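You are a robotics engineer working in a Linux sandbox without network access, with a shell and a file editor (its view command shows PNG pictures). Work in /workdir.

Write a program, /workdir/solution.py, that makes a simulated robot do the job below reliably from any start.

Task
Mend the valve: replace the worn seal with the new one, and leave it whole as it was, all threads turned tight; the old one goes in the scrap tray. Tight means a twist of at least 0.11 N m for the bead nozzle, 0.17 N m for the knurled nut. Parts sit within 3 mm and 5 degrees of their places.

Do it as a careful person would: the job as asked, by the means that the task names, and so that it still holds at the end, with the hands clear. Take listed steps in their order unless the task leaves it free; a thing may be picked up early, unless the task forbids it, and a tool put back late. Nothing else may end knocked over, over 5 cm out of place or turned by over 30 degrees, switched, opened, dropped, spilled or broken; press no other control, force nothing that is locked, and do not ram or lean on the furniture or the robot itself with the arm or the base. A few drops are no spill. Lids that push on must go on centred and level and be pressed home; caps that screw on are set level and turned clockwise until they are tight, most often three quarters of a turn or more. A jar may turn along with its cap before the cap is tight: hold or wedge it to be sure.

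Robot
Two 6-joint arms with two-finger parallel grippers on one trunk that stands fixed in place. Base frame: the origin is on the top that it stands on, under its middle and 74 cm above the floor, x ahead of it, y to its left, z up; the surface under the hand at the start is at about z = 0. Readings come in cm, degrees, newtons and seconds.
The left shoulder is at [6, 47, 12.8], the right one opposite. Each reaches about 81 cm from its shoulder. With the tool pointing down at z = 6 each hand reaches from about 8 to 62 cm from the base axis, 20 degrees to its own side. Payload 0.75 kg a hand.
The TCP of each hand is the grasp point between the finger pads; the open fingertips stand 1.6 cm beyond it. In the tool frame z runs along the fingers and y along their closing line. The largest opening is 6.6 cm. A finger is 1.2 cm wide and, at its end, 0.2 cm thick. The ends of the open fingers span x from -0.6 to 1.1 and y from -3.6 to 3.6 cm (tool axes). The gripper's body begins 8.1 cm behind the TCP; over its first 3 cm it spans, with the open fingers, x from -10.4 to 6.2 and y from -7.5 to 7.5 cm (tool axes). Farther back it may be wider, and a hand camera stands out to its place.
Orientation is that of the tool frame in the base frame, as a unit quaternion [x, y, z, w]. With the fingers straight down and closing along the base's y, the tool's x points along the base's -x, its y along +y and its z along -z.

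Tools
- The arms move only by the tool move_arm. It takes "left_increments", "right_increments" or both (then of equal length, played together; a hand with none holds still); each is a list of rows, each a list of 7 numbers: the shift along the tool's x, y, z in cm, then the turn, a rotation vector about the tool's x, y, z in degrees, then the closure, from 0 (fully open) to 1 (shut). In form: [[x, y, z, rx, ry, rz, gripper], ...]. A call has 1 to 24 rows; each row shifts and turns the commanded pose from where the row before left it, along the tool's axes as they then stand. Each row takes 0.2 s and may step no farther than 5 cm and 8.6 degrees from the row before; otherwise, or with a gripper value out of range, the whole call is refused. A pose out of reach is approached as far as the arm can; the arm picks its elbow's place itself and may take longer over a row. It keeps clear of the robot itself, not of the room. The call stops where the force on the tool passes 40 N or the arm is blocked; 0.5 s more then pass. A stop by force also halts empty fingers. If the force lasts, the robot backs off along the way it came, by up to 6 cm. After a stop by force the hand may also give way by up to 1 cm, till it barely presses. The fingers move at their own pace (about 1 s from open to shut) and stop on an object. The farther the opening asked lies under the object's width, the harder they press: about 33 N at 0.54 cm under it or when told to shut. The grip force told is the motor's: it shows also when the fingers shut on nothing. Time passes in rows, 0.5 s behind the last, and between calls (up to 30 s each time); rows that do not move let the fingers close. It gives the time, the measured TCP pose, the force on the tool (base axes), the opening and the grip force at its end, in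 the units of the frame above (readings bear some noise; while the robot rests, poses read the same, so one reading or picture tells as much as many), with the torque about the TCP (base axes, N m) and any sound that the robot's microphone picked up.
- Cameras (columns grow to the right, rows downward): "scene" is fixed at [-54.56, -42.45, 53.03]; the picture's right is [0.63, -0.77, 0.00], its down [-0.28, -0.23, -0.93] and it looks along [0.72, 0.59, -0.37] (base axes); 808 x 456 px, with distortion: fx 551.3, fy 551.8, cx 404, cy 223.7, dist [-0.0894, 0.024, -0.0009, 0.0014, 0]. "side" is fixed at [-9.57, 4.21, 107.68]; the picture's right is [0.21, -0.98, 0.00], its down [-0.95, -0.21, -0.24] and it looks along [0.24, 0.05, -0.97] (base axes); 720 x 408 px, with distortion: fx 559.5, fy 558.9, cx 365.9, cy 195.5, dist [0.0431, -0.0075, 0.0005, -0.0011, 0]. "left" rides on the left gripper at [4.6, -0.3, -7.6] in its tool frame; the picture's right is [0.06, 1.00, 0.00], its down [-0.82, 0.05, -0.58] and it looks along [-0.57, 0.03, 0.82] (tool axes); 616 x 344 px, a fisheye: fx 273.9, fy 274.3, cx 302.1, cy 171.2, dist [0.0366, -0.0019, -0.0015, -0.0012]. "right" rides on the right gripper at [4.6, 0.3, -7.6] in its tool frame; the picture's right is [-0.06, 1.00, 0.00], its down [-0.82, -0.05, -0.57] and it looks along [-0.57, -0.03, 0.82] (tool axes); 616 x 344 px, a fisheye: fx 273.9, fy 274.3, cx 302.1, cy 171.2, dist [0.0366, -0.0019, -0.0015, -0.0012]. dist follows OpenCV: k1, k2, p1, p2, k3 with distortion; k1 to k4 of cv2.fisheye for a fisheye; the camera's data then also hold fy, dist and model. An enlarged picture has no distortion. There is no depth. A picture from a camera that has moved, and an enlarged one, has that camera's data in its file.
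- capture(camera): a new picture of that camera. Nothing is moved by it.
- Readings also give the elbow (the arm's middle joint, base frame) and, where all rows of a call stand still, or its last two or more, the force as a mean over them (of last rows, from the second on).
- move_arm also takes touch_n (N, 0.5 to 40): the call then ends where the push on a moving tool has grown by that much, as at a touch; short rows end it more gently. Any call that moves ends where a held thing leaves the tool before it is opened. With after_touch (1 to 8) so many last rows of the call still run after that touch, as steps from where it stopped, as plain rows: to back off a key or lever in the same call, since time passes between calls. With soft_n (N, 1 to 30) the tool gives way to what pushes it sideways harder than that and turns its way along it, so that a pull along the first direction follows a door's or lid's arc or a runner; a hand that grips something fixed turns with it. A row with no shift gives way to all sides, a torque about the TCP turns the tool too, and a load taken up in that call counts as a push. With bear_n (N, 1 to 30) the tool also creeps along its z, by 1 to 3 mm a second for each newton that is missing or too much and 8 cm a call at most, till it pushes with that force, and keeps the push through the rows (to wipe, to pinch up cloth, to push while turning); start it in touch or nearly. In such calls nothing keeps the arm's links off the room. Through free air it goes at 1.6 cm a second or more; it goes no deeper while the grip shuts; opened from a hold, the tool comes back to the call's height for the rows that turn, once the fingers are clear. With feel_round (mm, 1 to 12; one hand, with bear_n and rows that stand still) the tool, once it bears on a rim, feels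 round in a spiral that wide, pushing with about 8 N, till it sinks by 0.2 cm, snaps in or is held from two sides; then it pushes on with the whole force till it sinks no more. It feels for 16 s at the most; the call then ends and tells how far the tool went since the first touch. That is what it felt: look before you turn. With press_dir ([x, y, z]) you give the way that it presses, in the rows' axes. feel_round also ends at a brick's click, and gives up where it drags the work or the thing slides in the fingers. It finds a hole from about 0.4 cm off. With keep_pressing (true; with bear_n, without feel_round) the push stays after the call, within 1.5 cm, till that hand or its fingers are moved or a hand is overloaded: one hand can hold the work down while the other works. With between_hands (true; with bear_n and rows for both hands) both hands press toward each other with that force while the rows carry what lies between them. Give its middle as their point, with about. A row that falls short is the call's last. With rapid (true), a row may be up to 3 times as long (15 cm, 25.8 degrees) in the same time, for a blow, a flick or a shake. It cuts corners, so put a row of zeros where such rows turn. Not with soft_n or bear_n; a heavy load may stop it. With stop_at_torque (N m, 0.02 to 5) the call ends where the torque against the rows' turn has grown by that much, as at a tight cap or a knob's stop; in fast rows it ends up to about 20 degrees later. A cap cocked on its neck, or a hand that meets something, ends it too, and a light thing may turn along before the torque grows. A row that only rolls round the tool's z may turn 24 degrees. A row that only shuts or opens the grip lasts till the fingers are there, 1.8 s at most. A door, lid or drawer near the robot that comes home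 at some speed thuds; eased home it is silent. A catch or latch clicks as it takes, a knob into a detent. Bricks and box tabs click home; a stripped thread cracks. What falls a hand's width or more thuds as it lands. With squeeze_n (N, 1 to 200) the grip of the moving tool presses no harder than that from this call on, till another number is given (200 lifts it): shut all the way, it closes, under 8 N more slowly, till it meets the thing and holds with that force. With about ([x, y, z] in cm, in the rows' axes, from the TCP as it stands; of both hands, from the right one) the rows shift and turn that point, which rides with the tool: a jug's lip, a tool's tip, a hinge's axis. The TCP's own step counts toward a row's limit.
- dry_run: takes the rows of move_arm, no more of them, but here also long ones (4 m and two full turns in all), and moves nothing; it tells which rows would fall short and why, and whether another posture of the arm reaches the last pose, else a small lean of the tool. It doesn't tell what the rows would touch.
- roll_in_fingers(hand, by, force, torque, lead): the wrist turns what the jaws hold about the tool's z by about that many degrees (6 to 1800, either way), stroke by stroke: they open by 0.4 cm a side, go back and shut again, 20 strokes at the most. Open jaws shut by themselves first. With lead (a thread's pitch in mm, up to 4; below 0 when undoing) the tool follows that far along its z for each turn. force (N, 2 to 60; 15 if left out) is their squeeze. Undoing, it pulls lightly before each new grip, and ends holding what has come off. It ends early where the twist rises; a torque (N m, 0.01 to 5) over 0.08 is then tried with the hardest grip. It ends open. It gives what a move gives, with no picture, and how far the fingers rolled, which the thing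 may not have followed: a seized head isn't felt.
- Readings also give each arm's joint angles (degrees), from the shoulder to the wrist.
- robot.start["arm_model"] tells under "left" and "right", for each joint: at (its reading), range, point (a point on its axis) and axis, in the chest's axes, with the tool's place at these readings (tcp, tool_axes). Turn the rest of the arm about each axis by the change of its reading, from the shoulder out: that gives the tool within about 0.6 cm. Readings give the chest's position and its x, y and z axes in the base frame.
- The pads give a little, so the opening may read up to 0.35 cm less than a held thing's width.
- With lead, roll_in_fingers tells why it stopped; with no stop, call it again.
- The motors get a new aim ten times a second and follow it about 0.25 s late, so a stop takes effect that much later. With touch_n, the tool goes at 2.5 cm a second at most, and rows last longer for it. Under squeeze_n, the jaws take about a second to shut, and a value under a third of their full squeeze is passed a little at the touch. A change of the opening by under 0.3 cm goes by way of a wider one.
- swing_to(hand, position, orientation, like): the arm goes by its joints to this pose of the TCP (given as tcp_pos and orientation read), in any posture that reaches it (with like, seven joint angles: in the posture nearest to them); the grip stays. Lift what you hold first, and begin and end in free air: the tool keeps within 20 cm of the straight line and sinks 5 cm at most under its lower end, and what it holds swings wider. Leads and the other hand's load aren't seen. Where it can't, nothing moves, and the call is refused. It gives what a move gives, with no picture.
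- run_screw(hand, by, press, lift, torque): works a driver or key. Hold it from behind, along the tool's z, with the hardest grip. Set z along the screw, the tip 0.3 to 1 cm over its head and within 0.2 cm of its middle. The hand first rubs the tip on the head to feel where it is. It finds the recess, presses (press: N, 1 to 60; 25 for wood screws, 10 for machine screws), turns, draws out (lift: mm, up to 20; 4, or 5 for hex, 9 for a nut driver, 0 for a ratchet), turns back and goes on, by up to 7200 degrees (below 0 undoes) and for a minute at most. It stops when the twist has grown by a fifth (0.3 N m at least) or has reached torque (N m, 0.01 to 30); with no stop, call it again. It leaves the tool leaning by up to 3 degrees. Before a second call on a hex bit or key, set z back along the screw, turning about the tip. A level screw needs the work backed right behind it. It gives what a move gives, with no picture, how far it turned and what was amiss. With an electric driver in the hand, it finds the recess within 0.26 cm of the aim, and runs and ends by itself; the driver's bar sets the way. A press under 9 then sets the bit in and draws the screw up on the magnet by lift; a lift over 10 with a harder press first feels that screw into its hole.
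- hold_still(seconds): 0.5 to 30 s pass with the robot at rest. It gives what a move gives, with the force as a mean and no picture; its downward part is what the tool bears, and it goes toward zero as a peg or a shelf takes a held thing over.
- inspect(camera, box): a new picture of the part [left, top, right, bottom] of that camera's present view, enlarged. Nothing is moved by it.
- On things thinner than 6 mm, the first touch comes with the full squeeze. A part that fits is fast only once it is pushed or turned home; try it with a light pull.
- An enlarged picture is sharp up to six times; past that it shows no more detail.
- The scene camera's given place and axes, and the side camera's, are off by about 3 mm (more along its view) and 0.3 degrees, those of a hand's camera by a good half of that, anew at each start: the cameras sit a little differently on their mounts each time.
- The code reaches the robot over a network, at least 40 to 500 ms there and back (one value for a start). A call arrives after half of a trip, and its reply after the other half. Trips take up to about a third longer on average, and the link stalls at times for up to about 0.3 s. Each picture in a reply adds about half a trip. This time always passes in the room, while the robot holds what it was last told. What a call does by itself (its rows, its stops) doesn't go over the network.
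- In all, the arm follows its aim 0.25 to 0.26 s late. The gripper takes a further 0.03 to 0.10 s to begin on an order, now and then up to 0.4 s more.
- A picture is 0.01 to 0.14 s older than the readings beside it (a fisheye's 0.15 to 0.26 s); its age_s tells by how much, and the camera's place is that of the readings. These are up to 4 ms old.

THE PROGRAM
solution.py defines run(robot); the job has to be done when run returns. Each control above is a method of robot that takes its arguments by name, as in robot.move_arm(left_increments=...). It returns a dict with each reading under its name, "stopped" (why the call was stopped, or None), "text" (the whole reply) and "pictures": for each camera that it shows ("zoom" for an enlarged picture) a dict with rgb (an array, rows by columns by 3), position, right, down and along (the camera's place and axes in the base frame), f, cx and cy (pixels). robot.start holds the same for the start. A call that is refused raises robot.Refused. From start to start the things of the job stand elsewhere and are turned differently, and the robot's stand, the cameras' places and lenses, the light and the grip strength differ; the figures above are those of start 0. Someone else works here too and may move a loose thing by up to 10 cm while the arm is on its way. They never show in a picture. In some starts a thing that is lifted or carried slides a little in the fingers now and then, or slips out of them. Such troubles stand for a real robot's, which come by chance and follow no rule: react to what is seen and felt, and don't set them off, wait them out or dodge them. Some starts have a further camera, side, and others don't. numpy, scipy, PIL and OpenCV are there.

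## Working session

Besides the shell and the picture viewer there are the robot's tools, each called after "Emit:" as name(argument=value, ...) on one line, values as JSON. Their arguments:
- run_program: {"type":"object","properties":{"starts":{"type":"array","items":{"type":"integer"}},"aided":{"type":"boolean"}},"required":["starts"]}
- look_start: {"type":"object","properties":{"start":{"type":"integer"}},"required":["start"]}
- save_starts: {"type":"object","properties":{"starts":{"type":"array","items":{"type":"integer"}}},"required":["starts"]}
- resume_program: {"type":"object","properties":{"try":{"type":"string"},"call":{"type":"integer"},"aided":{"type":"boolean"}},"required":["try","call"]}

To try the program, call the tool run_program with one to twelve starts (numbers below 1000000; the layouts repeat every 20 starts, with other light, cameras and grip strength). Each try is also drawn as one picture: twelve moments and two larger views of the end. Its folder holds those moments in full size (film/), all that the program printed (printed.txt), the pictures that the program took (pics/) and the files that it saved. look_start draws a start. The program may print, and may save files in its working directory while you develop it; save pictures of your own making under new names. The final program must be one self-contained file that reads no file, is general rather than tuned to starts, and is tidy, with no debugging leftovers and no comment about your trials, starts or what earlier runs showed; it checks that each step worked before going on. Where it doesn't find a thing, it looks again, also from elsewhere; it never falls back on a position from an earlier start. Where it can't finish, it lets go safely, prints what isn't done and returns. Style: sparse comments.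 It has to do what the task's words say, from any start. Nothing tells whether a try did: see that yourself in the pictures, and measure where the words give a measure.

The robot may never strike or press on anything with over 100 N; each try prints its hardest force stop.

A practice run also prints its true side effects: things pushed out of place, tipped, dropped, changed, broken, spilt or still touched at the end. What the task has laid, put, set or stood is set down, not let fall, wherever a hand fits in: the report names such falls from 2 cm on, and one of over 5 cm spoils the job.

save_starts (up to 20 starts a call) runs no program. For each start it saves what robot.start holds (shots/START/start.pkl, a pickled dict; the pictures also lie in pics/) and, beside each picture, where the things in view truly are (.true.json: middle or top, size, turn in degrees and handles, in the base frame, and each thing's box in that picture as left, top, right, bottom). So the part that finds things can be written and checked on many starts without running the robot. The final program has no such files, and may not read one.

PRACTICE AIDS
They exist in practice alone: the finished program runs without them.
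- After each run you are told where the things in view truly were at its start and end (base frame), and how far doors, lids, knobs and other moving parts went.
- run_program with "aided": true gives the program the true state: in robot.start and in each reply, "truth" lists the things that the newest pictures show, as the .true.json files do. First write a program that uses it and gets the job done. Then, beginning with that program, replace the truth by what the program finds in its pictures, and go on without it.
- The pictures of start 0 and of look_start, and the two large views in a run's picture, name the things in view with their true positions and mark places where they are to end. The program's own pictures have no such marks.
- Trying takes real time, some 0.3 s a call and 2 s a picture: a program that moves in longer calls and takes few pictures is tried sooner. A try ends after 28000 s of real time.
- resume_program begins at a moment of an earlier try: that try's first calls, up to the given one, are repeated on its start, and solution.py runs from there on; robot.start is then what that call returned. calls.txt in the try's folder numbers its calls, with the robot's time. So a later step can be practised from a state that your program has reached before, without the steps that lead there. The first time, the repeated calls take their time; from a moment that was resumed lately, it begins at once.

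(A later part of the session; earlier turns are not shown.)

```bash
cd /workdir; wc -l src/*.py; cat cfg.py; cat mk.sh; cat src/a_geo.py
```

```text
  266 src/a_geo.py
  241 src/b_vis.py
  263 src/c_arm.py
  274 src/d_bench.py
  401 src/e_job.py
 1445 total
CFG.update(stop=4,verbose=True,tries=5,drops=[('knurled nut','off')])
def _hook(job,i):
    if i==3:
        log('==== test righting');job.attempt(lambda:job.lay_out(job.nuts[0]),3)
        arm=job.arm_for(job.seal)
        def tip():
            job.pick(job.seal,arm);a=job.arm
            a.through([a.aim@pose(z=-2)@pose(ry=RNG.choice([-1,1])*38)]);a.send([[0,0,0,0,0,0,0]]*3);a.release();job.back_off(5)
        job.attempt(tip,2);log('==== test righting seal');job.attempt(lambda:job.lay_out(job.seal),3);CFG['stop']=3
CFG['hook']=_hook
#!/bin/sh
cd /workdir
cat src/a_geo.py src/b_vis.py src/c_arm.py src/d_bench.py src/e_job.py > final.py
if [ "$1" = final ]; then cp final.py solution.py; else cat final.py dev.py > solution.py; fi
python3 -m py_compile solution.py && (python3 -m pyflakes final.py 2>/dev/null; wc -l final.py)
"""Replace the worn seal of the valve. Lengths in cm, angles in degrees.

Things are placed in the valve's frame: origin on the table under the needle,
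y along the two studs, x away from the robot.
"""
import functools
import itertools

import cv2
import numpy as np
from scipy.optimize import least_squares
from scipy.spatial.transform import Rotation


# ---------------------------------------------------------------- poses

def pose(x=0., y=0., z=0., rx=0., ry=0., rz=0.):
    T = np.eye(4)
    T[:3, :3] = cv2.Rodrigues(np.radians([rx, ry, rz]).astype(float))[0]
    T[:3, 3] = x, y, z
    return T


def vector(T):
    return np.r_[T[:3, 3], Rotation.from_matrix(T[:3, :3]).as_rotvec(degrees=True)]


def inv(T):
    U = np.eye(4)
    U[:3, :3] = T[:3, :3].T
    U[:3, 3] = -U[:3, :3] @ T[:3, 3]
    return U


def apply(T, P):
    return np.asarray(P, float) @ T[:3, :3].T + T[:3, 3]


def nudged(T, e):
    """T shifted by e[:3] and turned in place by e[3:], along the outer axes."""
    U = pose(*e)
    U[:3, :3] = U[:3, :3] @ T[:3, :3]
    U[:3, 3] += T[:3, 3]
    return U


def raised(T, by):
    return pose(z=by) @ T


def turned(T, by):
    return nudged(T, np.array([0, 0, 0, 0, 0, by]))


def offset(A, B):
    """The nudge that takes B to A."""
    turn = Rotation.from_matrix(A[:3, :3] @ B[:3, :3].T).as_rotvec(degrees=True)
    return np.r_[A[:3, 3] - B[:3, 3], turn]


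def down(x, y, z, yaw, lean=0.):
    """Tool pointing down, or leaning so that it points away from its camera."""
    return pose(x, y, z, rz=yaw) @ pose(ry=180 - lean)


def heading(T):
    return np.degrees(np.arctan2(-T[0, 1], T[1, 1]))


def wrap(a):
    return (a + 180) % 360 - 180


def tilt(T):
    return angle(T[:3, 2], (0, 0, 1))


def angle(a, b):
    return np.degrees(np.arccos(np.clip(np.dot(a, b), -1, 1)))


def grid(*axes):
    return np.array(list(itertools.product(*axes)), float)


def spread(reach, step):
    n = int(round(reach / step))
    return np.array(sorted(np.arange(-n, n + 1) * step, key=abs))


# ---------------------------------------------------------------- shapes

def line(a, b, step):
    d = np.subtract(b, a)
    length = np.linalg.norm(d) + 1e-9
    n = max(1, int(round(length / step)))
    return np.c_[a + np.outer((np.arange(n) + .5) / n, d), np.tile(d / length, (n, 1))]


def circle(x, y, z, r, step):
    a = np.linspace(0, 2 * np.pi, max(16, int(2 * np.pi * r / step)), endpoint=False)
    return np.c_[x + r * np.cos(a), y + r * np.sin(a), z + 0 * a, -np.sin(a), np.cos(a), 0 * a]


class Block:
    """Solid between two rectangles (x0, x1, y0, y1) at the heights z0 and z1."""

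    def __init__(self, z0, z1, first, second=None):
        C = self.corners = np.array([(r[i], r[j], z) for r, z in ((first, z0), (second or first, z1))
                                     for i, j in ((0, 2), (1, 2), (1, 3), (0, 3))], float)
        faces = np.array([(0, 1, 2), (4, 5, 6), (0, 1, 4), (1, 2, 5), (2, 3, 6), (3, 0, 7)])
        A = C[faces[:, 0]]
        N = np.cross(C[faces[:, 1]] - A, C[faces[:, 2]] - A)
        N *= (np.sign(((A - C.mean(0)) * N).sum(1)) / np.linalg.norm(N, axis=1))[:, None]
        self.normals, self.levels = N, (N * A).sum(1)

    def gap(self, P):
        return (P @ self.normals.T - self.levels).max(1)

    def span(self, eye, rays):
        rate = rays @ self.normals.T + 1e-12
        t = (self.levels - self.normals @ eye) / rate
        return np.where(rate < 0, t, -np.inf).max(1), np.where(rate > 0, t, np.inf).min(1)

    def edges(self, eye, step):
        C = self.corners
        return np.vstack([line(C[a], C[b], step) for i in range(4)
                          for a, b in ((i, (i + 1) % 4), (i + 4, (i + 1) % 4 + 4), (i, i + 4))])


class Cone:
    """Solid of revolution with the radius r0 at z0 and r1 at z1."""

    def __init__(self, z0, z1, r0, r1=None, x=0., y=0.):
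        self.z0, self.z1, self.r0, self.r1, self.x, self.y = z0, z1, r0, r1 or r0, x, y
        self.slope = (self.r1 - r0) / (z1 - z0)
        self.corners = self.rims(np.inf)[:, :3]

    def rims(self, step):
        return np.vstack([circle(self.x, self.y, z, r, step)
                          for z, r in ((self.z0, self.r0), (self.z1, self.r1))])

    def aside(self, P):
        return np.hypot(P[:, 0] - self.x, P[:, 1] - self.y) - self.r0 - self.slope * (P[:, 2] - self.z0)

    def gap(self, P):
        return np.maximum(self.aside(P), np.maximum(self.z0 - P[:, 2], P[:, 2] - self.z1))

    def span(self, eye, rays):
        o, r = eye[:2] - (self.x, self.y), self.r0 + self.slope * (eye[2] - self.z0)
        rise = rays[:, 2] + 1e-12
        widen = self.slope * rise
        a = (rays[:, :2] ** 2).sum(1) - widen ** 2 + 1e-12
        b = rays[:, :2] @ o - r * widen
        square = b * b - a * (o @ o - r * r)
        root = np.sqrt(np.maximum(square, 0))
        ends = (self.z0 - eye[2]) / rise, (self.z1 - eye[2]) / rise
        enter = np.where((a > 0) | (widen > 0), (-b - root) / a, -np.inf)
        leave = np.where((a > 0) | (widen < 0), (-b + root) / a, np.inf)
        enter = np.where(square > 0, np.maximum(enter, np.minimum(*ends)), np.inf)
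        return enter, np.minimum(leave, np.maximum(*ends))

    def edges(self, eye, step):
        found = [self.rims(step)]
        o = eye[:2] - (self.x, self.y)
        c = (self.r0 + self.slope * (eye[2] - self.z0)) / (np.linalg.norm(o) + 1e-9)
        if abs(c) < 1:
            for a in np.arctan2(o[1], o[0]) + np.array([-1, 1]) * np.arccos(c):
                found.append(line(*[np.array([self.x + r * np.cos(a), self.y + r * np.sin(a), z])
                                    for z, r in ((self.z0, self.r0), (self.z1, self.r1))], step))
        return np.vstack(found)


class Shape:
    """Solids with holes through them; the extras take room but give no edges to fit."""

    def __init__(self, solids, holes=(), extras=()):
        self.sharp, self.holes, self.solids = solids, holes, [*solids, *extras]
        self.corners = np.vstack([s.corners for s in self.solids])
        self.middle = (self.corners.min(0) + self.corners.max(0)) / 2
        self.radius = np.linalg.norm(self.corners - self.middle, axis=1).max()
        self.points = np.vstack([self.corners] + [s.edges(np.array([0, 0, 99.]), 1.)[:, :3] for s in self.solids])

    def gap(self, P):
        return np.min([s.gap(P) for s in self.solids], axis=0)

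    def edges(self, eye, step):
        return np.vstack([s.edges(eye, step) for s in self.sharp] + [h.rims(step) for h in self.holes])

    def hides(self, eye, P):
        far = np.linalg.norm(P - eye, axis=1)
        rays = (P - eye) / far[:, None]
        behind = np.zeros(len(P), bool)
        for solid in self.solids:
            enter, leave = solid.span(eye, rays)
            i = np.flatnonzero((enter < leave - .02) & (enter > 0) & (enter < far - .04))
            for hole in self.holes:
                ends = [eye + rays[i] * t[i, None] for t in (enter, np.minimum(leave, far))]
                i = i[np.maximum(hole.aside(ends[0]), hole.aside(ends[1])) > .01]
            behind[i] = True
        return behind


def rect(a, b):
    return -a, a, -b, b


STUD = 4.6
STAND = Shape(
    [Block(0, .97, rect(4.94, 8.44)), Cone(.97, 5.5, 2.73), Block(5.5, 7, rect(2.85, 5.76)),
     Cone(7, 10.6, .25)]
    + [Cone(.97, 1.08, .7, x=x, y=y) for x, y in grid((-3.8, 3.8), (-7.3, 7.3))]
    + [c for y in (-STUD, STUD) for c in (Cone(7, 13.1, .3, y=y), Cone(13.1, 13.25, .3, .19, y=y))],
    extras=[Block(1.8, 4.8, (-4.3, -2.6, -.6, .6)), Cone(10.6, 11, .25, .05)])
SEAL = Shape([Cone(0, .01, 1.305), Cone(.53, 1.855, 1.), Cone(1.855, 2, 1., .91)], [Cone(0, 2, .3)],
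             [Cone(.01, .53, 1.295)])
SEAT = Shape([Cone(0, 2.23, 1.), Cone(2.23, 2.4, 1., .89)], [Cone(0, 2.4, .32)])
NUT = Shape([Cone(0, .77, .72), Cone(.77, 2, 1.235, 1.173)], [Cone(0, 2, .34)])
HOUSING = Shape([Block(0, 3.2, rect(1.975, 5.78))],
                [Cone(.62, 3.2, 1.09)] + [Cone(0, 3.2, .4, y=y) for y in (-STUD, STUD)],
                [Block(1., 2.6, (-3.6, -1.98, -3.7, -2.1))])
PLATE = Shape([Block(0, 1.8, rect(1.98, 5.79)), Cone(1.8, 3.31, 1.046), Cone(3.31, 3.53, 1.046, .8),
               Cone(3.53, 6.83, .8, .35)], [Cone(0, 1.8, .4, y=y) for y in (-STUD, STUD)])
TRAY = Shape([Block(0, .4, rect(5, 6.5))]
             + [Block(.4, 2.5, r) for r in ((-5, -4.6, -6.5, 6.5), (4.6, 5, -6.5, 6.5),
                                            (-4.6, 4.6, -6.5, -6.1), (-4.6, 4.6, 6.1, 6.5))])
LEAFLET = Shape([Block(0, 26.5, (0, 19.3, -21, 21), (14, 14.4, -21, 21))])
POLE = Shape([Cone(0, 10, 4.6), Block(10, 60, (-3, 2.5, -2.5, 2.5), (-14, -2, -5, 5))])
FOOT = Shape([Cone(0, 2, 10.5), Cone(2, 14, 6.2)])
WRIST = Shape([Block(-12, -8.1, rect(2.7, 7.5)), Block(-15, -8.6, (-10.8, 2.7, -2.7, 2.7)),
               Block(-10, -5.8, (2.7, 6.5, -1.7, 1.7)), Block(-22, -12, rect(3.5, 3.5))])


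@functools.lru_cache(None)
def fingers(width):
    w = width / 2
    return Shape([Block(-6, 1.6, (-2.6, 2.5, w + .5, w + 4.3), (-.25, .85, w, w + .25)),
                  Block(-6, 1.6, (-2.6, 2.5, -w - 4.3, -w - .5), (-.25, .85, -w - .25, -w))])


def lowest(shape, T):
    return apply(T, shape.corners)[:, 2].min()


def lying(shape, x, y, z=0., yaw=0., tip=0.):
    """The pose of a shape tipped by this angle, with its middle over x, y and its lowest point at z."""
    T = pose(x, y, rz=yaw) @ pose(ry=tip) @ pose(z=-shape.middle[2])
    return raised(T, z - lowest(shape, T))


def within(point, things):
    return any(shape.gap(apply(inv(T), [point]))[0] < 0 for shape, T in things)


def hidden(point, eye, things):
    return any(shape.hides(apply(inv(T), eye), apply(inv(T), [point]))[0] for shape, T in things)


def clearance(these, those):
    """The least gap between two lists of (shape, pose)."""
    least = np.inf
    for (a, A), (b, B) in itertools.product(these, those):
        between = inv(B) @ A
        if np.linalg.norm(apply(between, a.middle) - b.middle) - a.radius - b.radius < min(least, 5):
            least = min(least, b.gap(apply(between, a.points)).min(), a.gap(apply(inv(between), b.points)).min())
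    return least
```

```bash
cd /workdir; cat src/b_vis.py
```

```text
# ---------------------------------------------------------------- pictures

def ramp(x, zero, one):
    return np.clip((x - zero) / (one - zero), 0, 1)


# Colours by log red/green, log blue/green and log brightness, each less the table's.
TINTS = {
    'table': lambda r, b, l: ramp(np.hypot(r, b), .11, .06),
    'blue': lambda r, b, l: ramp(b - r, .15, .4),
    'red': lambda r, b, l: ramp(r, .45, .7),
    'green': lambda r, b, l: ramp(-r - b, .5, .9),
    'teal': lambda r, b, l: ramp(np.hypot(r - .02, b + .13), .1, .05),
    'paper': lambda r, b, l: ramp(l, .15, .35) * ramp(r - b, 0, .08),
    'steel': lambda r, b, l: ramp(r - b, .1, .2) * ramp(r - b, .5, .42) * ramp(l, -.9, -.6),
    'black': lambda r, b, l: ramp(r - b, .1, .2) * ramp(r - b, .5, .42) * ramp(l, .2, 0),
    'brown': lambda r, b, l: ramp(r, .17, .23) * ramp(r, .6, .5) * ramp(r + b, -.17, -.11) * ramp(b, -.15, -.2),
    'brass': lambda r, b, l: ramp(r, .08, .15) * ramp(r + b, -.06, -.14),
}


BENCH = grid(range(8, 45, 2), range(-38, 40, 2), [0])


def camera_pose(picture):
    T = pose(*picture['position'])
    T[:3, :3] = Rotation.from_matrix(np.array([picture[k] for k in ('right', 'down', 'along')]).T).as_matrix()
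    return T


class View:
    """A picture with its camera's pose, and the (shape, pose) pairs that hide a part of it."""

    def __init__(self, picture, camera, screens=()):
        self.camera, self.screens = camera, list(screens)
        self.f, self.centre = picture['f'], np.array([picture['cx'], picture['cy']])
        rgb = picture['rgb'].astype(np.float32)
        if picture.get('dist') is not None:
            K = np.array([[self.f, 0, self.centre[0]], [0, self.f, self.centre[1]], [0, 0, 1]])
            rgb = cv2.undistort(rgb, K, np.array(picture['dist'], float))
        self.size = np.array(rgb.shape[1::-1])
        r, g, b = np.moveaxis(np.log(cv2.GaussianBlur(rgb, (0, 0), 1.) + 4), 2, 0)
        self.colour = np.dstack([r - g, b - g, g])
        self.grey = cv2.GaussianBlur(np.sqrt(rgb + 8), (0, 0), .8)
        self.table = self.ridges = self.tool = self.joints = None

    def correct(self, motion):
        """Move the camera so that what seemed displaced by this motion is in its place."""
        back = inv(motion)
        self.camera, self.tool = back @ self.camera, back @ self.tool
        self.screens = [(shape, back @ T) for shape, T in self.screens]

    def project(self, P):
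        Q = apply(inv(self.camera), P)
        return Q[..., :2] / np.maximum(Q[..., 2:], .05) * self.f + self.centre

    def rays(self, uv):
        return np.c_[(uv - self.centre) / self.f, np.ones(len(uv))]

    def onto(self, uv, z):
        rays = self.rays(uv) @ self.camera[:3, :3].T
        return self.camera[:3, 3] + rays * (z - self.camera[2, 3]) / np.minimum(rays[:, 2:], -.05)

    def inside(self, uv):
        return ((uv > 3) & (uv < self.size - 4)).all(-1)

    def read(self, image, P):
        uv = self.project(P)
        u, v = np.moveaxis(np.clip(np.round(uv), 0, self.size - 1).astype(int), -1, 0)
        return image[v, u], self.inside(uv)

    def open_to(self, P, others=()):
        free = self.inside(self.project(P))
        for shape, T in [*self.screens, *others]:
            U = inv(T)
            free[free] = ~shape.hides(apply(U, self.camera[:3, 3]), apply(U, P[free]))
        return free

    def sample_table(self, P, known=None):
        """Take the table's colour from the points P, most of which lie bare."""
        colours = self.read(self.colour, P[self.open_to(P)])[0]
        if known is None:
            blueness = colours[:, 1] - colours[:, 0]
            self.table = np.median(colours[blueness >= np.median(blueness)], 0)
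        else:
            alike = colours[np.linalg.norm(colours[:, :2] - known[:2], axis=1) < .08]
            self.table = np.median(alike, 0) if len(alike) > 10 else known

    def tint(self, name):
        return TINTS[name](*np.moveaxis(self.colour - self.table, 2, 0)).astype(np.float32)

    def mask(self, things, grow=0):
        image = np.zeros(self.size[::-1], np.uint8)
        for shape, T in things:
            for solid in shape.solids:
                P = apply(T, np.vstack([solid.corners, solid.edges(np.array([0, 0, 99.]), 2.)[:, :3]]))
                P = P[apply(inv(self.camera), P)[:, 2] > .5]
                if len(P) > 2:
                    cv2.fillConvexPoly(image, cv2.convexHull(np.round(self.project(P)).astype(np.int32)), 1)
        return cv2.dilate(image, np.ones((2 * grow + 1,) * 2, np.uint8)) > 0

    def patches(self, tint, known):
        """Masks of the patches of this colour that neither the hand nor the known things account for."""
        coloured, covered = self.tint(tint) > .5, self.mask(self.screens, 2)
        strange = coloured & ~covered
        solids = [(Shape([solid]), T) for shape, T in known for solid in shape.solids]
        for solid in sorted(solids, key=lambda s: -apply(s[1], s[0].corners)[:, 2].max()):
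            own = self.mask([solid]) & ~covered
            covered |= own
            if coloured[own].sum() > .3 * own.sum():
                strange &= cv2.dilate(own.astype(np.uint8), np.ones((9, 9), np.uint8)) == 0
        labels = cv2.connectedComponents(cv2.medianBlur(strange.astype(np.uint8), 3))[1]
        return [labels == label + 1 for label in np.flatnonzero(np.bincount(labels.ravel())[1:] > 20)]

    def outline(self, things, others=()):
        """The visible points of the things' edges, with their directions."""
        found = []
        for shape, T in things:
            eye = apply(inv(T), self.camera[:3, 3])
            E = shape.edges(eye, np.clip(7 * np.linalg.norm(eye - shape.middle) / self.f, .12, 1.))
            found.append(np.c_[apply(T, E[:, :3]), E[:, 3:] @ T[:3, :3].T])
        E = np.vstack(found)
        return E[self.open_to(E[:, :3], [*things, *others])]

    def seek(self, things, pivot, nudges, others=()):
        """Which of these motions about the pivot puts the things' edges on the picture's, and how well."""
        if self.ridges is None:
            gx, gy = (cv2.Sobel(self.grey, cv2.CV_32F, *d) / 8 for d in ((1, 0), (0, 1)))
            full = np.sqrt((gx ** 2 + gy ** 2).sum(2))
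            self.ridges = np.array([cv2.GaussianBlur(
                (np.linalg.norm(gx * np.cos(a) + gy * np.sin(a), axis=2) / (full + 1e-3)) ** 8 * full / (full + .3),
                (0, 0), 2.) for a in np.arange(8) * np.pi / 8])
        E = self.outline(things, others)
        if len(E) < 10:
            return np.eye(4), 0.
        E = E[::len(E) // 300 + 1]
        motions = np.tile(np.eye(4), (len(nudges), 1, 1))
        motions[:, :3, :3] = Rotation.from_rotvec(nudges[:, 3:], degrees=True).as_matrix()
        motions[:, :3, 3] = nudges[:, :3]
        motions = pivot @ motions @ inv(pivot)
        scores = []
        for some in np.array_split(motions, len(motions) // 500 + 1):
            uv, ahead = (self.project(P @ some[:, :3, :3].transpose(0, 2, 1) + some[:, None, :3, 3])
                         for P in (E[:, :3], E[:, :3] + .01 * E[:, 3:]))
            d = ahead - uv
            way = np.round(np.arctan2(d[..., 0], -d[..., 1]) * 8 / np.pi).astype(int) % 8
            u, v = np.moveaxis(np.clip(np.round(uv), 0, self.size - 1).astype(int), -1, 0)
            scores.append((self.ridges[way, v, u] * self.inside(uv)).mean(1))
        scores = np.concatenate(scores)
        return motions[scores.argmax()], scores.max()

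    def snap(self, uv, normals, width):
        """How far the nearest edge lies along each normal, and how sure that is."""
        d = np.arange(-np.ceil(2.5 * width + 2), 2.5 * width + 3, .5)
        X = uv[:, None] + normals[:, None] * d[:, None]
        along = normals[:, None, ::-1] * (-1, 1)
        shade = sum(cv2.remap(self.grey, (X + k * along).astype(np.float32), None, cv2.INTER_LINEAR,
                              borderMode=cv2.BORDER_REPLICATE) for k in (-1.5, 0, 1.5)) / 3
        G = np.linalg.norm(shade[:, 2:] - shade[:, :-2], axis=2)
        before, here, after = G[:, :-2], G[:, 1:-1], G[:, 2:]
        peak = (here > before) & (here >= after) & (here > .12)
        d = d[2:-2] + peak * .25 * (before - after) / np.minimum(before - 2 * here + after, -1e-6)
        weight = peak * here / (here + .5) * np.exp(-.5 * (d / width) ** 2)
        total = weight.sum(1)
        return (weight * d).sum(1) / (total + 1e-9), total / (total + .15)

    def fit(self, things, pivot, play, start=np.eye(4), others=(), widths=(4, 3, 2, 1.5, 1, 1)):
        """The motion that lays the things' edges on the picture's, and the share of them that is found.

        play tells how large the motion may be, along and about the pivot's axes.
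        """
        motion = lambda x: pivot @ pose(*x) @ inv(pivot)
        x, stiff = vector(inv(pivot) @ start @ pivot), 1 / np.square(play)
        for width in widths:
            M = motion(x)
            E = self.outline([(shape, M @ T) for shape, T in things], others)
            if len(E) < 10:
                return M, 0.
            P, ahead = apply(inv(M), E[:, :3]), apply(inv(M), E[:, :3] + .01 * E[:, 3:])
            for _ in range(2):
                uv = self.project(apply(motion(x), P))
                normals = (self.project(apply(motion(x), ahead)) - uv)[:, ::-1] * (-1, 1)
                normals /= np.linalg.norm(normals, axis=1)[:, None] + 1e-12
                miss, sure = self.snap(uv, normals, width)
                J = np.array([((self.project(apply(motion(x + d), P)) - uv) * normals).sum(1) / 1e-3
                              for d in np.eye(6) * 1e-3])
                W = J * sure / (1 + width ** 2)
                x = x + np.linalg.solve(W @ J.T + np.diag(stiff), W @ miss - stiff * x)
        return motion(x), sure.mean()

    def fingertips(self, width):
        """The point midway between the open fingertips in the camera's frame, judged by their gap."""
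        P = apply(self.tool, grid(np.arange(0, .7, .1), (-width / 2, width / 2), [1.6]))
        expected = self.project(P)
        seen = expected.copy()
        for reach in (5, 3, 1.5):
            miss = self.snap(seen, np.tile([1., 0], (len(P), 1)), reach)[0]
            seen[:, 0] += np.tile(np.median(miss.reshape(-1, 2), 0), len(P) // 2)
        gap, gap_seen = ((uv[1::2, 0] - uv[::2, 0]).mean() for uv in (expected, seen))
        return self.rays(seen).mean(0) * apply(inv(self.camera), P)[:, 2].mean() * gap / gap_seen

    def share(self, tint, shape, T, others=()):
        """How much of the area within a shape's visible edges has its colour."""
        uv = np.round(self.project(self.outline([(shape, T)], others)[:, :3])).astype(np.int32)
        area = cv2.fillConvexPoly(np.zeros(self.size[::-1], np.uint8), cv2.convexHull(uv), 1) > 0
        area &= ~self.mask(self.screens)
        return self.tint(tint)[area].mean() if area.sum() > 30 else 0.

    def agreement(self, tint, P, places):
        """For each (x, y, yaw), how much the points P of a thing standing there have a colour."""
        c, s = np.cos(np.radians(places[:, 2:])), np.sin(np.radians(places[:, 2:]))
        Q = np.stack([places[:, :1] + c * P[:, 0] - s * P[:, 1], places[:, 1:2] + s * P[:, 0] + c * P[:, 1],
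                      0 * c + P[:, 2]], -1)
        value, inside = self.read(self.tint(tint), Q)
        return (value * inside).mean(1)


def valve_score(view, places):
    plate = grid((-1.2, 1.2), (-5, -3, -1.8, 1.8, 3, 5), (11, 12))
    body = grid((-2, 0, 2), (-2, 0, 2), (2, 3.5))
    base = grid((-4.2, 4.2), (-6, -3, 3, 6), (1,))
    return (view.agreement('blue', plate, places) * (.15 + view.agreement('red', body, places))
            * (.15 + view.agreement('teal', base, places)))


def leaflet_score(view, places):
    slope = lambda heights, ys: np.array([(z * .53, y, z) for z, y in grid(heights, ys)])
    face = np.vstack([slope((.7, 4, 9, 14, 19, 25), (-20, -14, -7, 0, 7, 14, 20)), slope((.7,), range(-17, 18, 7))])
    around = np.vstack([grid((-.8,), range(-20, 21, 5), (0,)), slope((1, 5, 10, 15), (-22, 22))])
    return view.agreement('paper', face, places) - .6 * view.agreement('paper', around, places)


def best_place(views, score, places, steps):
    """The (x, y, yaw) that suits the pictures best, refined from a grid of these steps."""
    for scale in (.5, .2, 0):
        scores = sum(score(view, places) for view in views)
        best = places[scores.argmax()]
        places = best + scale * grid(*[spread(3, 1)] * 3) * steps
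    return best, scores.max()
```

```bash
cd /workdir; cat src/c_arm.py
```

```text
# ---------------------------------------------------------------- arms

class Trouble(Exception):
    """A step did not work."""


OPEN = 6.6
PLAY = np.array([.25, 1., .65, .25, .35, .25])  # how far each joint's aim can reverse before the joint follows
NEAR, WIDE = (150, 10, 450, 200), (60, 0, 556, 250)


class Arm:
    """One arm. Its joints' offsets and its camera's seat are learnt from sightings of the valve."""

    def __init__(self, robot, side):
        self.robot, self.side, self.reply = robot, side, robot.start
        model, chest = robot.start['arm_model'][side], pose(*robot.start['chest position'])
        chest[:3, :3] = np.transpose(robot.start['chest axes'])
        moving = [i for i, (low, high) in enumerate(model['range']) if high > low]
        self.zero, self.limits, points, axes = (np.array(model[k])[moving] for k in ('at', 'range', 'point', 'axis'))
        self.points = apply(chest, points)
        self.axes = axes @ chest[:3, :3].T / np.linalg.norm(axes, axis=1)[:, None]
        self.tip = pose(*apply(chest, model['tcp']))
        self.tip[:3, :3] = Rotation.from_matrix(chest[:3, :3] @ np.transpose(model['tool_axes'])).as_matrix()
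        self.yaw = -90 * np.sign(self.points[0, 1])
        self.frame = self.first_frame = np.eye(4)
        self.learnt, self.sightings, self.tips = np.zeros(15), [], []
        self.lens = self.table = self.held = self.grasp = None
        self.aim, self.closure = self.reading(), 1 - min(self.get('gripper_width') / OPEN, 1)
        self.idle, self.slack = np.zeros(2), np.zeros(6)

    def get(self, name):
        return self.reply[f'{self.side}_{name}']

    def reading(self):
        T = pose(*self.get('tcp_pos'))
        T[:3, :3] = Rotation.from_quat(self.get('orientation')).as_matrix()
        return T

    # -- kinematics

    def chain(self, q):
        T, axes, points = np.eye(4), [], []
        for axis, point, turn in zip(self.axes, self.points, q - self.zero):
            axes.append(T[:3, :3] @ axis)
            points.append(apply(T, point))
            joint = pose(0, 0, 0, *(axis * turn))
            joint[:3, 3] = point - joint[:3, :3] @ point
            T = T @ joint
        return T @ self.tip, np.array(axes), np.array(points)

    def place(self, q):
        return self.chain(q)[0]

    def joints(self, T, near=None):
        q = self.zero if near is None else near
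        for _ in range(40):
            here, axes, points = self.chain(q)
            miss = offset(T, here)
            if abs(miss).max() < 1e-3:
                break
            J = np.c_[np.radians(np.cross(axes, here[:3, 3] - points)), axes]
            change = np.linalg.solve(J @ J.T + 1e-4 * np.eye(6), J @ miss)
            q = q + change * min(1, 25 / abs(change).max())
        return wrap(q)

    def bend(self, T):
        """How far the elbow is from straight with the tool at T; below zero out of reach."""
        shoulder, elbow, wrist = self.points[[1, 2, 4]]
        stretched = np.linalg.norm(elbow - shoulder) + np.linalg.norm(wrist - elbow)
        share = np.linalg.norm(apply(self.frame @ T @ inv(self.tip), wrist) - shoulder) / stretched
        return 2 * np.degrees(np.arccos(share)) - max(self.learnt[2], 0) if share < 1 else 100 * (1 - share)

    def reaches(self, T, bend=17):
        if self.bend(T) < bend or np.linalg.norm(T[:2, 3] - self.shoulder()) < 15:
            return False
        q = self.joints(self.frame @ T) - self.learnt[:6]
        return (q > self.limits[:, 0] + 3).all() and (q < self.limits[:, 1] - 3).all()

    def eased(self, T):
        """T, leaned away from the shoulder if the arm cannot reach it otherwise."""
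        x, y = T[:2, 3] - self.shoulder()
        for lean in np.arange(0, 30, .5):
            U = nudged(T, np.array([0, 0, 0, y, -x, 0]) * lean / np.hypot(x, y))
            if self.bend(U) > 18:
                break
        return U

    def between(self, A, B):
        """Poses from A to B, turning the way that the wrist can."""
        out = np.degrees(np.arctan2(*(B[:2, 3] - self.shoulder())[::-1]))
        yaws = [out + wrap(heading(T) - out) for T in (A, B)]
        A, B = (turned(T, -yaw) for T, yaw in zip((A, B), yaws))
        change, turn = offset(B, A), yaws[1] - yaws[0]
        n = int(max(np.linalg.norm(change[:3]) / 2.4, (np.linalg.norm(change[3:]) + abs(turn)) / 7.5)) + 1
        return [self.eased(turned(nudged(A, change * k), yaws[0] + turn * k)) for k in np.arange(1, n + 1) / n]

    def true(self, reading):
        return inv(self.frame) @ self.place(self.joints(reading) + self.learnt[:6])

    def as_read(self, T):
        return self.place(self.joints(self.frame @ T) - self.learnt[:6])

    def tool(self):
        return self.true(self.reading())

    def shoulder(self):
        return apply(inv(self.frame), self.points[0])[:2]

    def hand(self, T, width=None):
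        """The fingers and what they hold."""
        width = self.get('gripper_width') if width is None else width
        return [(fingers(round(width, 1)), T)] + ([(self.held.shape, T @ self.grasp)] if self.held else [])

    def slant(self):
        """The angle between the fingers and the axis of what they hold."""
        return np.degrees(np.arctan2(self.grasp[2, 0], -self.grasp[2, 2]))

    def holding(self, T, yaw=0.):
        """The tool's pose that holds its part at T, a round one turned by the yaw."""
        return turned(T, 0 if self.held.long else yaw) @ inv(self.grasp)

    def release(self):
        part, self.held = self.held, None
        part.last = self.tool() @ self.grasp
        return part

    # -- camera

    def look(self, box=NEAR):
        self.reply = self.robot.hold_still(seconds=.5)
        picture = self.robot.inspect(camera=self.side, box=list(box))['pictures']['zoom']
        if self.lens is None:
            self.lens = inv(self.reading()) @ camera_pose(picture)
        reading = camera_pose(picture) @ inv(self.lens)
        tool = self.true(reading)
        view = View(picture, tool @ self.lens @ pose(*self.learnt[6:12]), self.hand(tool))
        view.joints, view.tool = self.joints(reading), tool
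        view.sample_table(apply(inv(self.frame), BENCH), self.table)
        if self.table is None:
            self.table = view.table
        return view

    def learn(self, view):
        self.sightings = self.sightings[:4] + self.sightings[4:][-7:] + [(view.joints, view.camera)]
        if not self.held and self.get('gripper_width') > 5:
            self.tips.append(view.fingertips(self.get('gripper_width')))
        frame = lambda x: self.first_frame @ pose(x[12], x[13], rz=x[14])
        doubt, tip = np.repeat([3, .15, .3, .2, .7], [6, 2, 1, 3, 3]), np.median(self.tips, 0)

        def misses(x):
            before, after = inv(frame(x) @ pose(z=11)), self.lens @ pose(*x[6:12])
            return np.concatenate([x / doubt, (apply(after, tip)[1:] - (0, 1.6)) / .04] + [
                vector(before @ self.place(q + x[:6]) @ after @ inv(camera) @ pose(z=11)) / np.repeat([.04, .15], 3)
                for q, camera in self.sightings])

        self.learnt = least_squares(misses, self.learnt, loss='soft_l1', f_scale=2, max_nfev=15).x
        self.frame = frame(self.learnt)

    # -- moves

    def send(self, rows, **options):
        for i in range(0, len(rows), 24):
            some = [[float(x) for x in row] for row in rows[i:i + 24]]
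            self.reply = self.robot.move_arm(**{f'{self.side}_increments': some}, **options)
            q = self.joints(self.aim)
            for row in some:
                self.aim, self.closure = self.aim @ pose(*row[:6]), row[6]
                before, q = q, self.joints(self.aim, q)
                self.slack = np.clip(self.slack + wrap(q - before), -PLAY / 2, PLAY / 2)
            stop = self.reply['stopped']
            if stop:
                self.aim = self.reading()
            if self.held and ('left the tool' in (stop or '') or self.get('gripper_width') < .6 * self.held.width):
                raise Trouble(f'the {self.release().name} slipped out of the fingers')
            if stop:
                raise Trouble(f'the {self.side} arm was stopped')

    def through(self, readings, pace=2.5):
        rows, A = [], self.aim
        for B in readings:
            change = offset(B, A)
            n = int(max(np.linalg.norm(change[:3]) / pace, np.linalg.norm(change[3:]) / 8)) + 1
            for _ in range(n):
                ahead = nudged(A, change / n)
                rows.append([*vector(inv(A) @ ahead), self.closure])
                A = ahead
        self.send(rows)

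    def follow(self, poses):
        self.through([raised(self.as_read(T), .5) for T in poses])

    def shift(self, change, pace=2.5):
        here = self.tool()
        turns = wrap(self.joints(self.frame @ nudged(here, change)) - self.joints(self.frame @ here))
        turns += .8 * (np.sign(turns) * PLAY / 2 - self.slack) * ramp(abs(turns), .05, .25)
        self.through([self.place(self.joints(self.aim) + turns)], pace)

    def settle(self, T, within=.15):
        for _ in range(8):
            miss = offset(self.eased(T), self.tool())
            if abs(miss[:3]).max() > 5 or abs(miss[3:]).max() > 15:
                raise Trouble(f'the {self.side} arm fell short')
            if np.hypot(*miss[:2]) < within and abs(miss[2]) < 2.5 * within and abs(miss[3:]).max() < 5 * within:
                break
            self.shift(.8 * miss)

    def load(self):
        """The upward push on the tool and the torque about the fingers' closing line, since the last tare."""
        return np.array([self.get('force')[2], self.reading()[:3, 1] @ self.get('wrist_torque')]) - self.idle

    def tare(self):
        self.idle = self.idle + self.load()

    def advance(self, T, step, play):
        """One step up or down toward T that also steers back to within this play of its line."""
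        here = self.tool()
        z = np.clip(T[2, 3], here[2, 3] - step, here[2, 3] + step)
        miss, dead = offset(self.eased(raised(T, z - T[2, 3])), here), play * np.array([1, 1, 0, 5, 5, 5])
        self.shift((miss - np.clip(miss, -dead, dead)) * [.5, .5, 1, .5, .5, .5], max(.2, step / 2))

    def lower(self, T, step=1., push=12, torque=np.inf, play=.03):
        """Sink to T and tare on the way's friction; False where something bears harder than this."""
        loads = []
        for _ in range(int((self.tool()[2, 3] - T[2, 3] + 3) / step) + 8):
            if self.tool()[2, 3] - T[2, 3] < .12:
                self.idle = self.idle + max(loads or [0 * self.idle], key=lambda load: load[0])
                return True
            self.advance(raised(T, -.05), step, play)
            loads.append(self.load())
            if loads[-1][0] > (1.5 if abs(loads[-1][1]) > torque else push):
                break
        return False

    def lift(self, T, step=.7, pull=15, play=.12):
        """Rise to T; False where the tool is held back."""
        self.tare()
        for _ in range(int((T[2, 3] - self.tool()[2, 3] + 3) / step) + 8):
            before = self.tool()[2, 3]
            if T[2, 3] - before < .3:
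                return True
            self.advance(raised(T, .3), step, play)
            if self.load()[0] < -pull and self.tool()[2, 3] - before < step / 2:
                break
        return False

    def wiggle(self, shift, turn):
        a = np.linspace(0, 2 * np.pi, 17)
        way = np.c_[shift * np.cos(a), shift * np.sin(a), 0 * a, 0 * a, 0 * a, turn * np.sin(2 * a)]
        self.send([[*row, self.closure] for row in np.diff(np.vstack([0 * way[0], way, 0 * way[0]]), axis=0)])

    def rolling(self, turn, width, wait=0):
        """Rows that set the fingers' opening, wait so many rows, and roll clockwise."""
        closure, n = 1 - width / OPEN, int(np.ceil(abs(turn) / 24))
        return [[0] * 6 + [closure]] * wait + [[0] * 5 + [turn / n, closure]] * n

    def grip(self, width=0., squeeze=200):
        self.send([[0] * 6 + [1 - width / OPEN]] * (1 if width else 2), squeeze_n=squeeze)

    def twist(self):
        return self.get('wrist_torque')[2]
```

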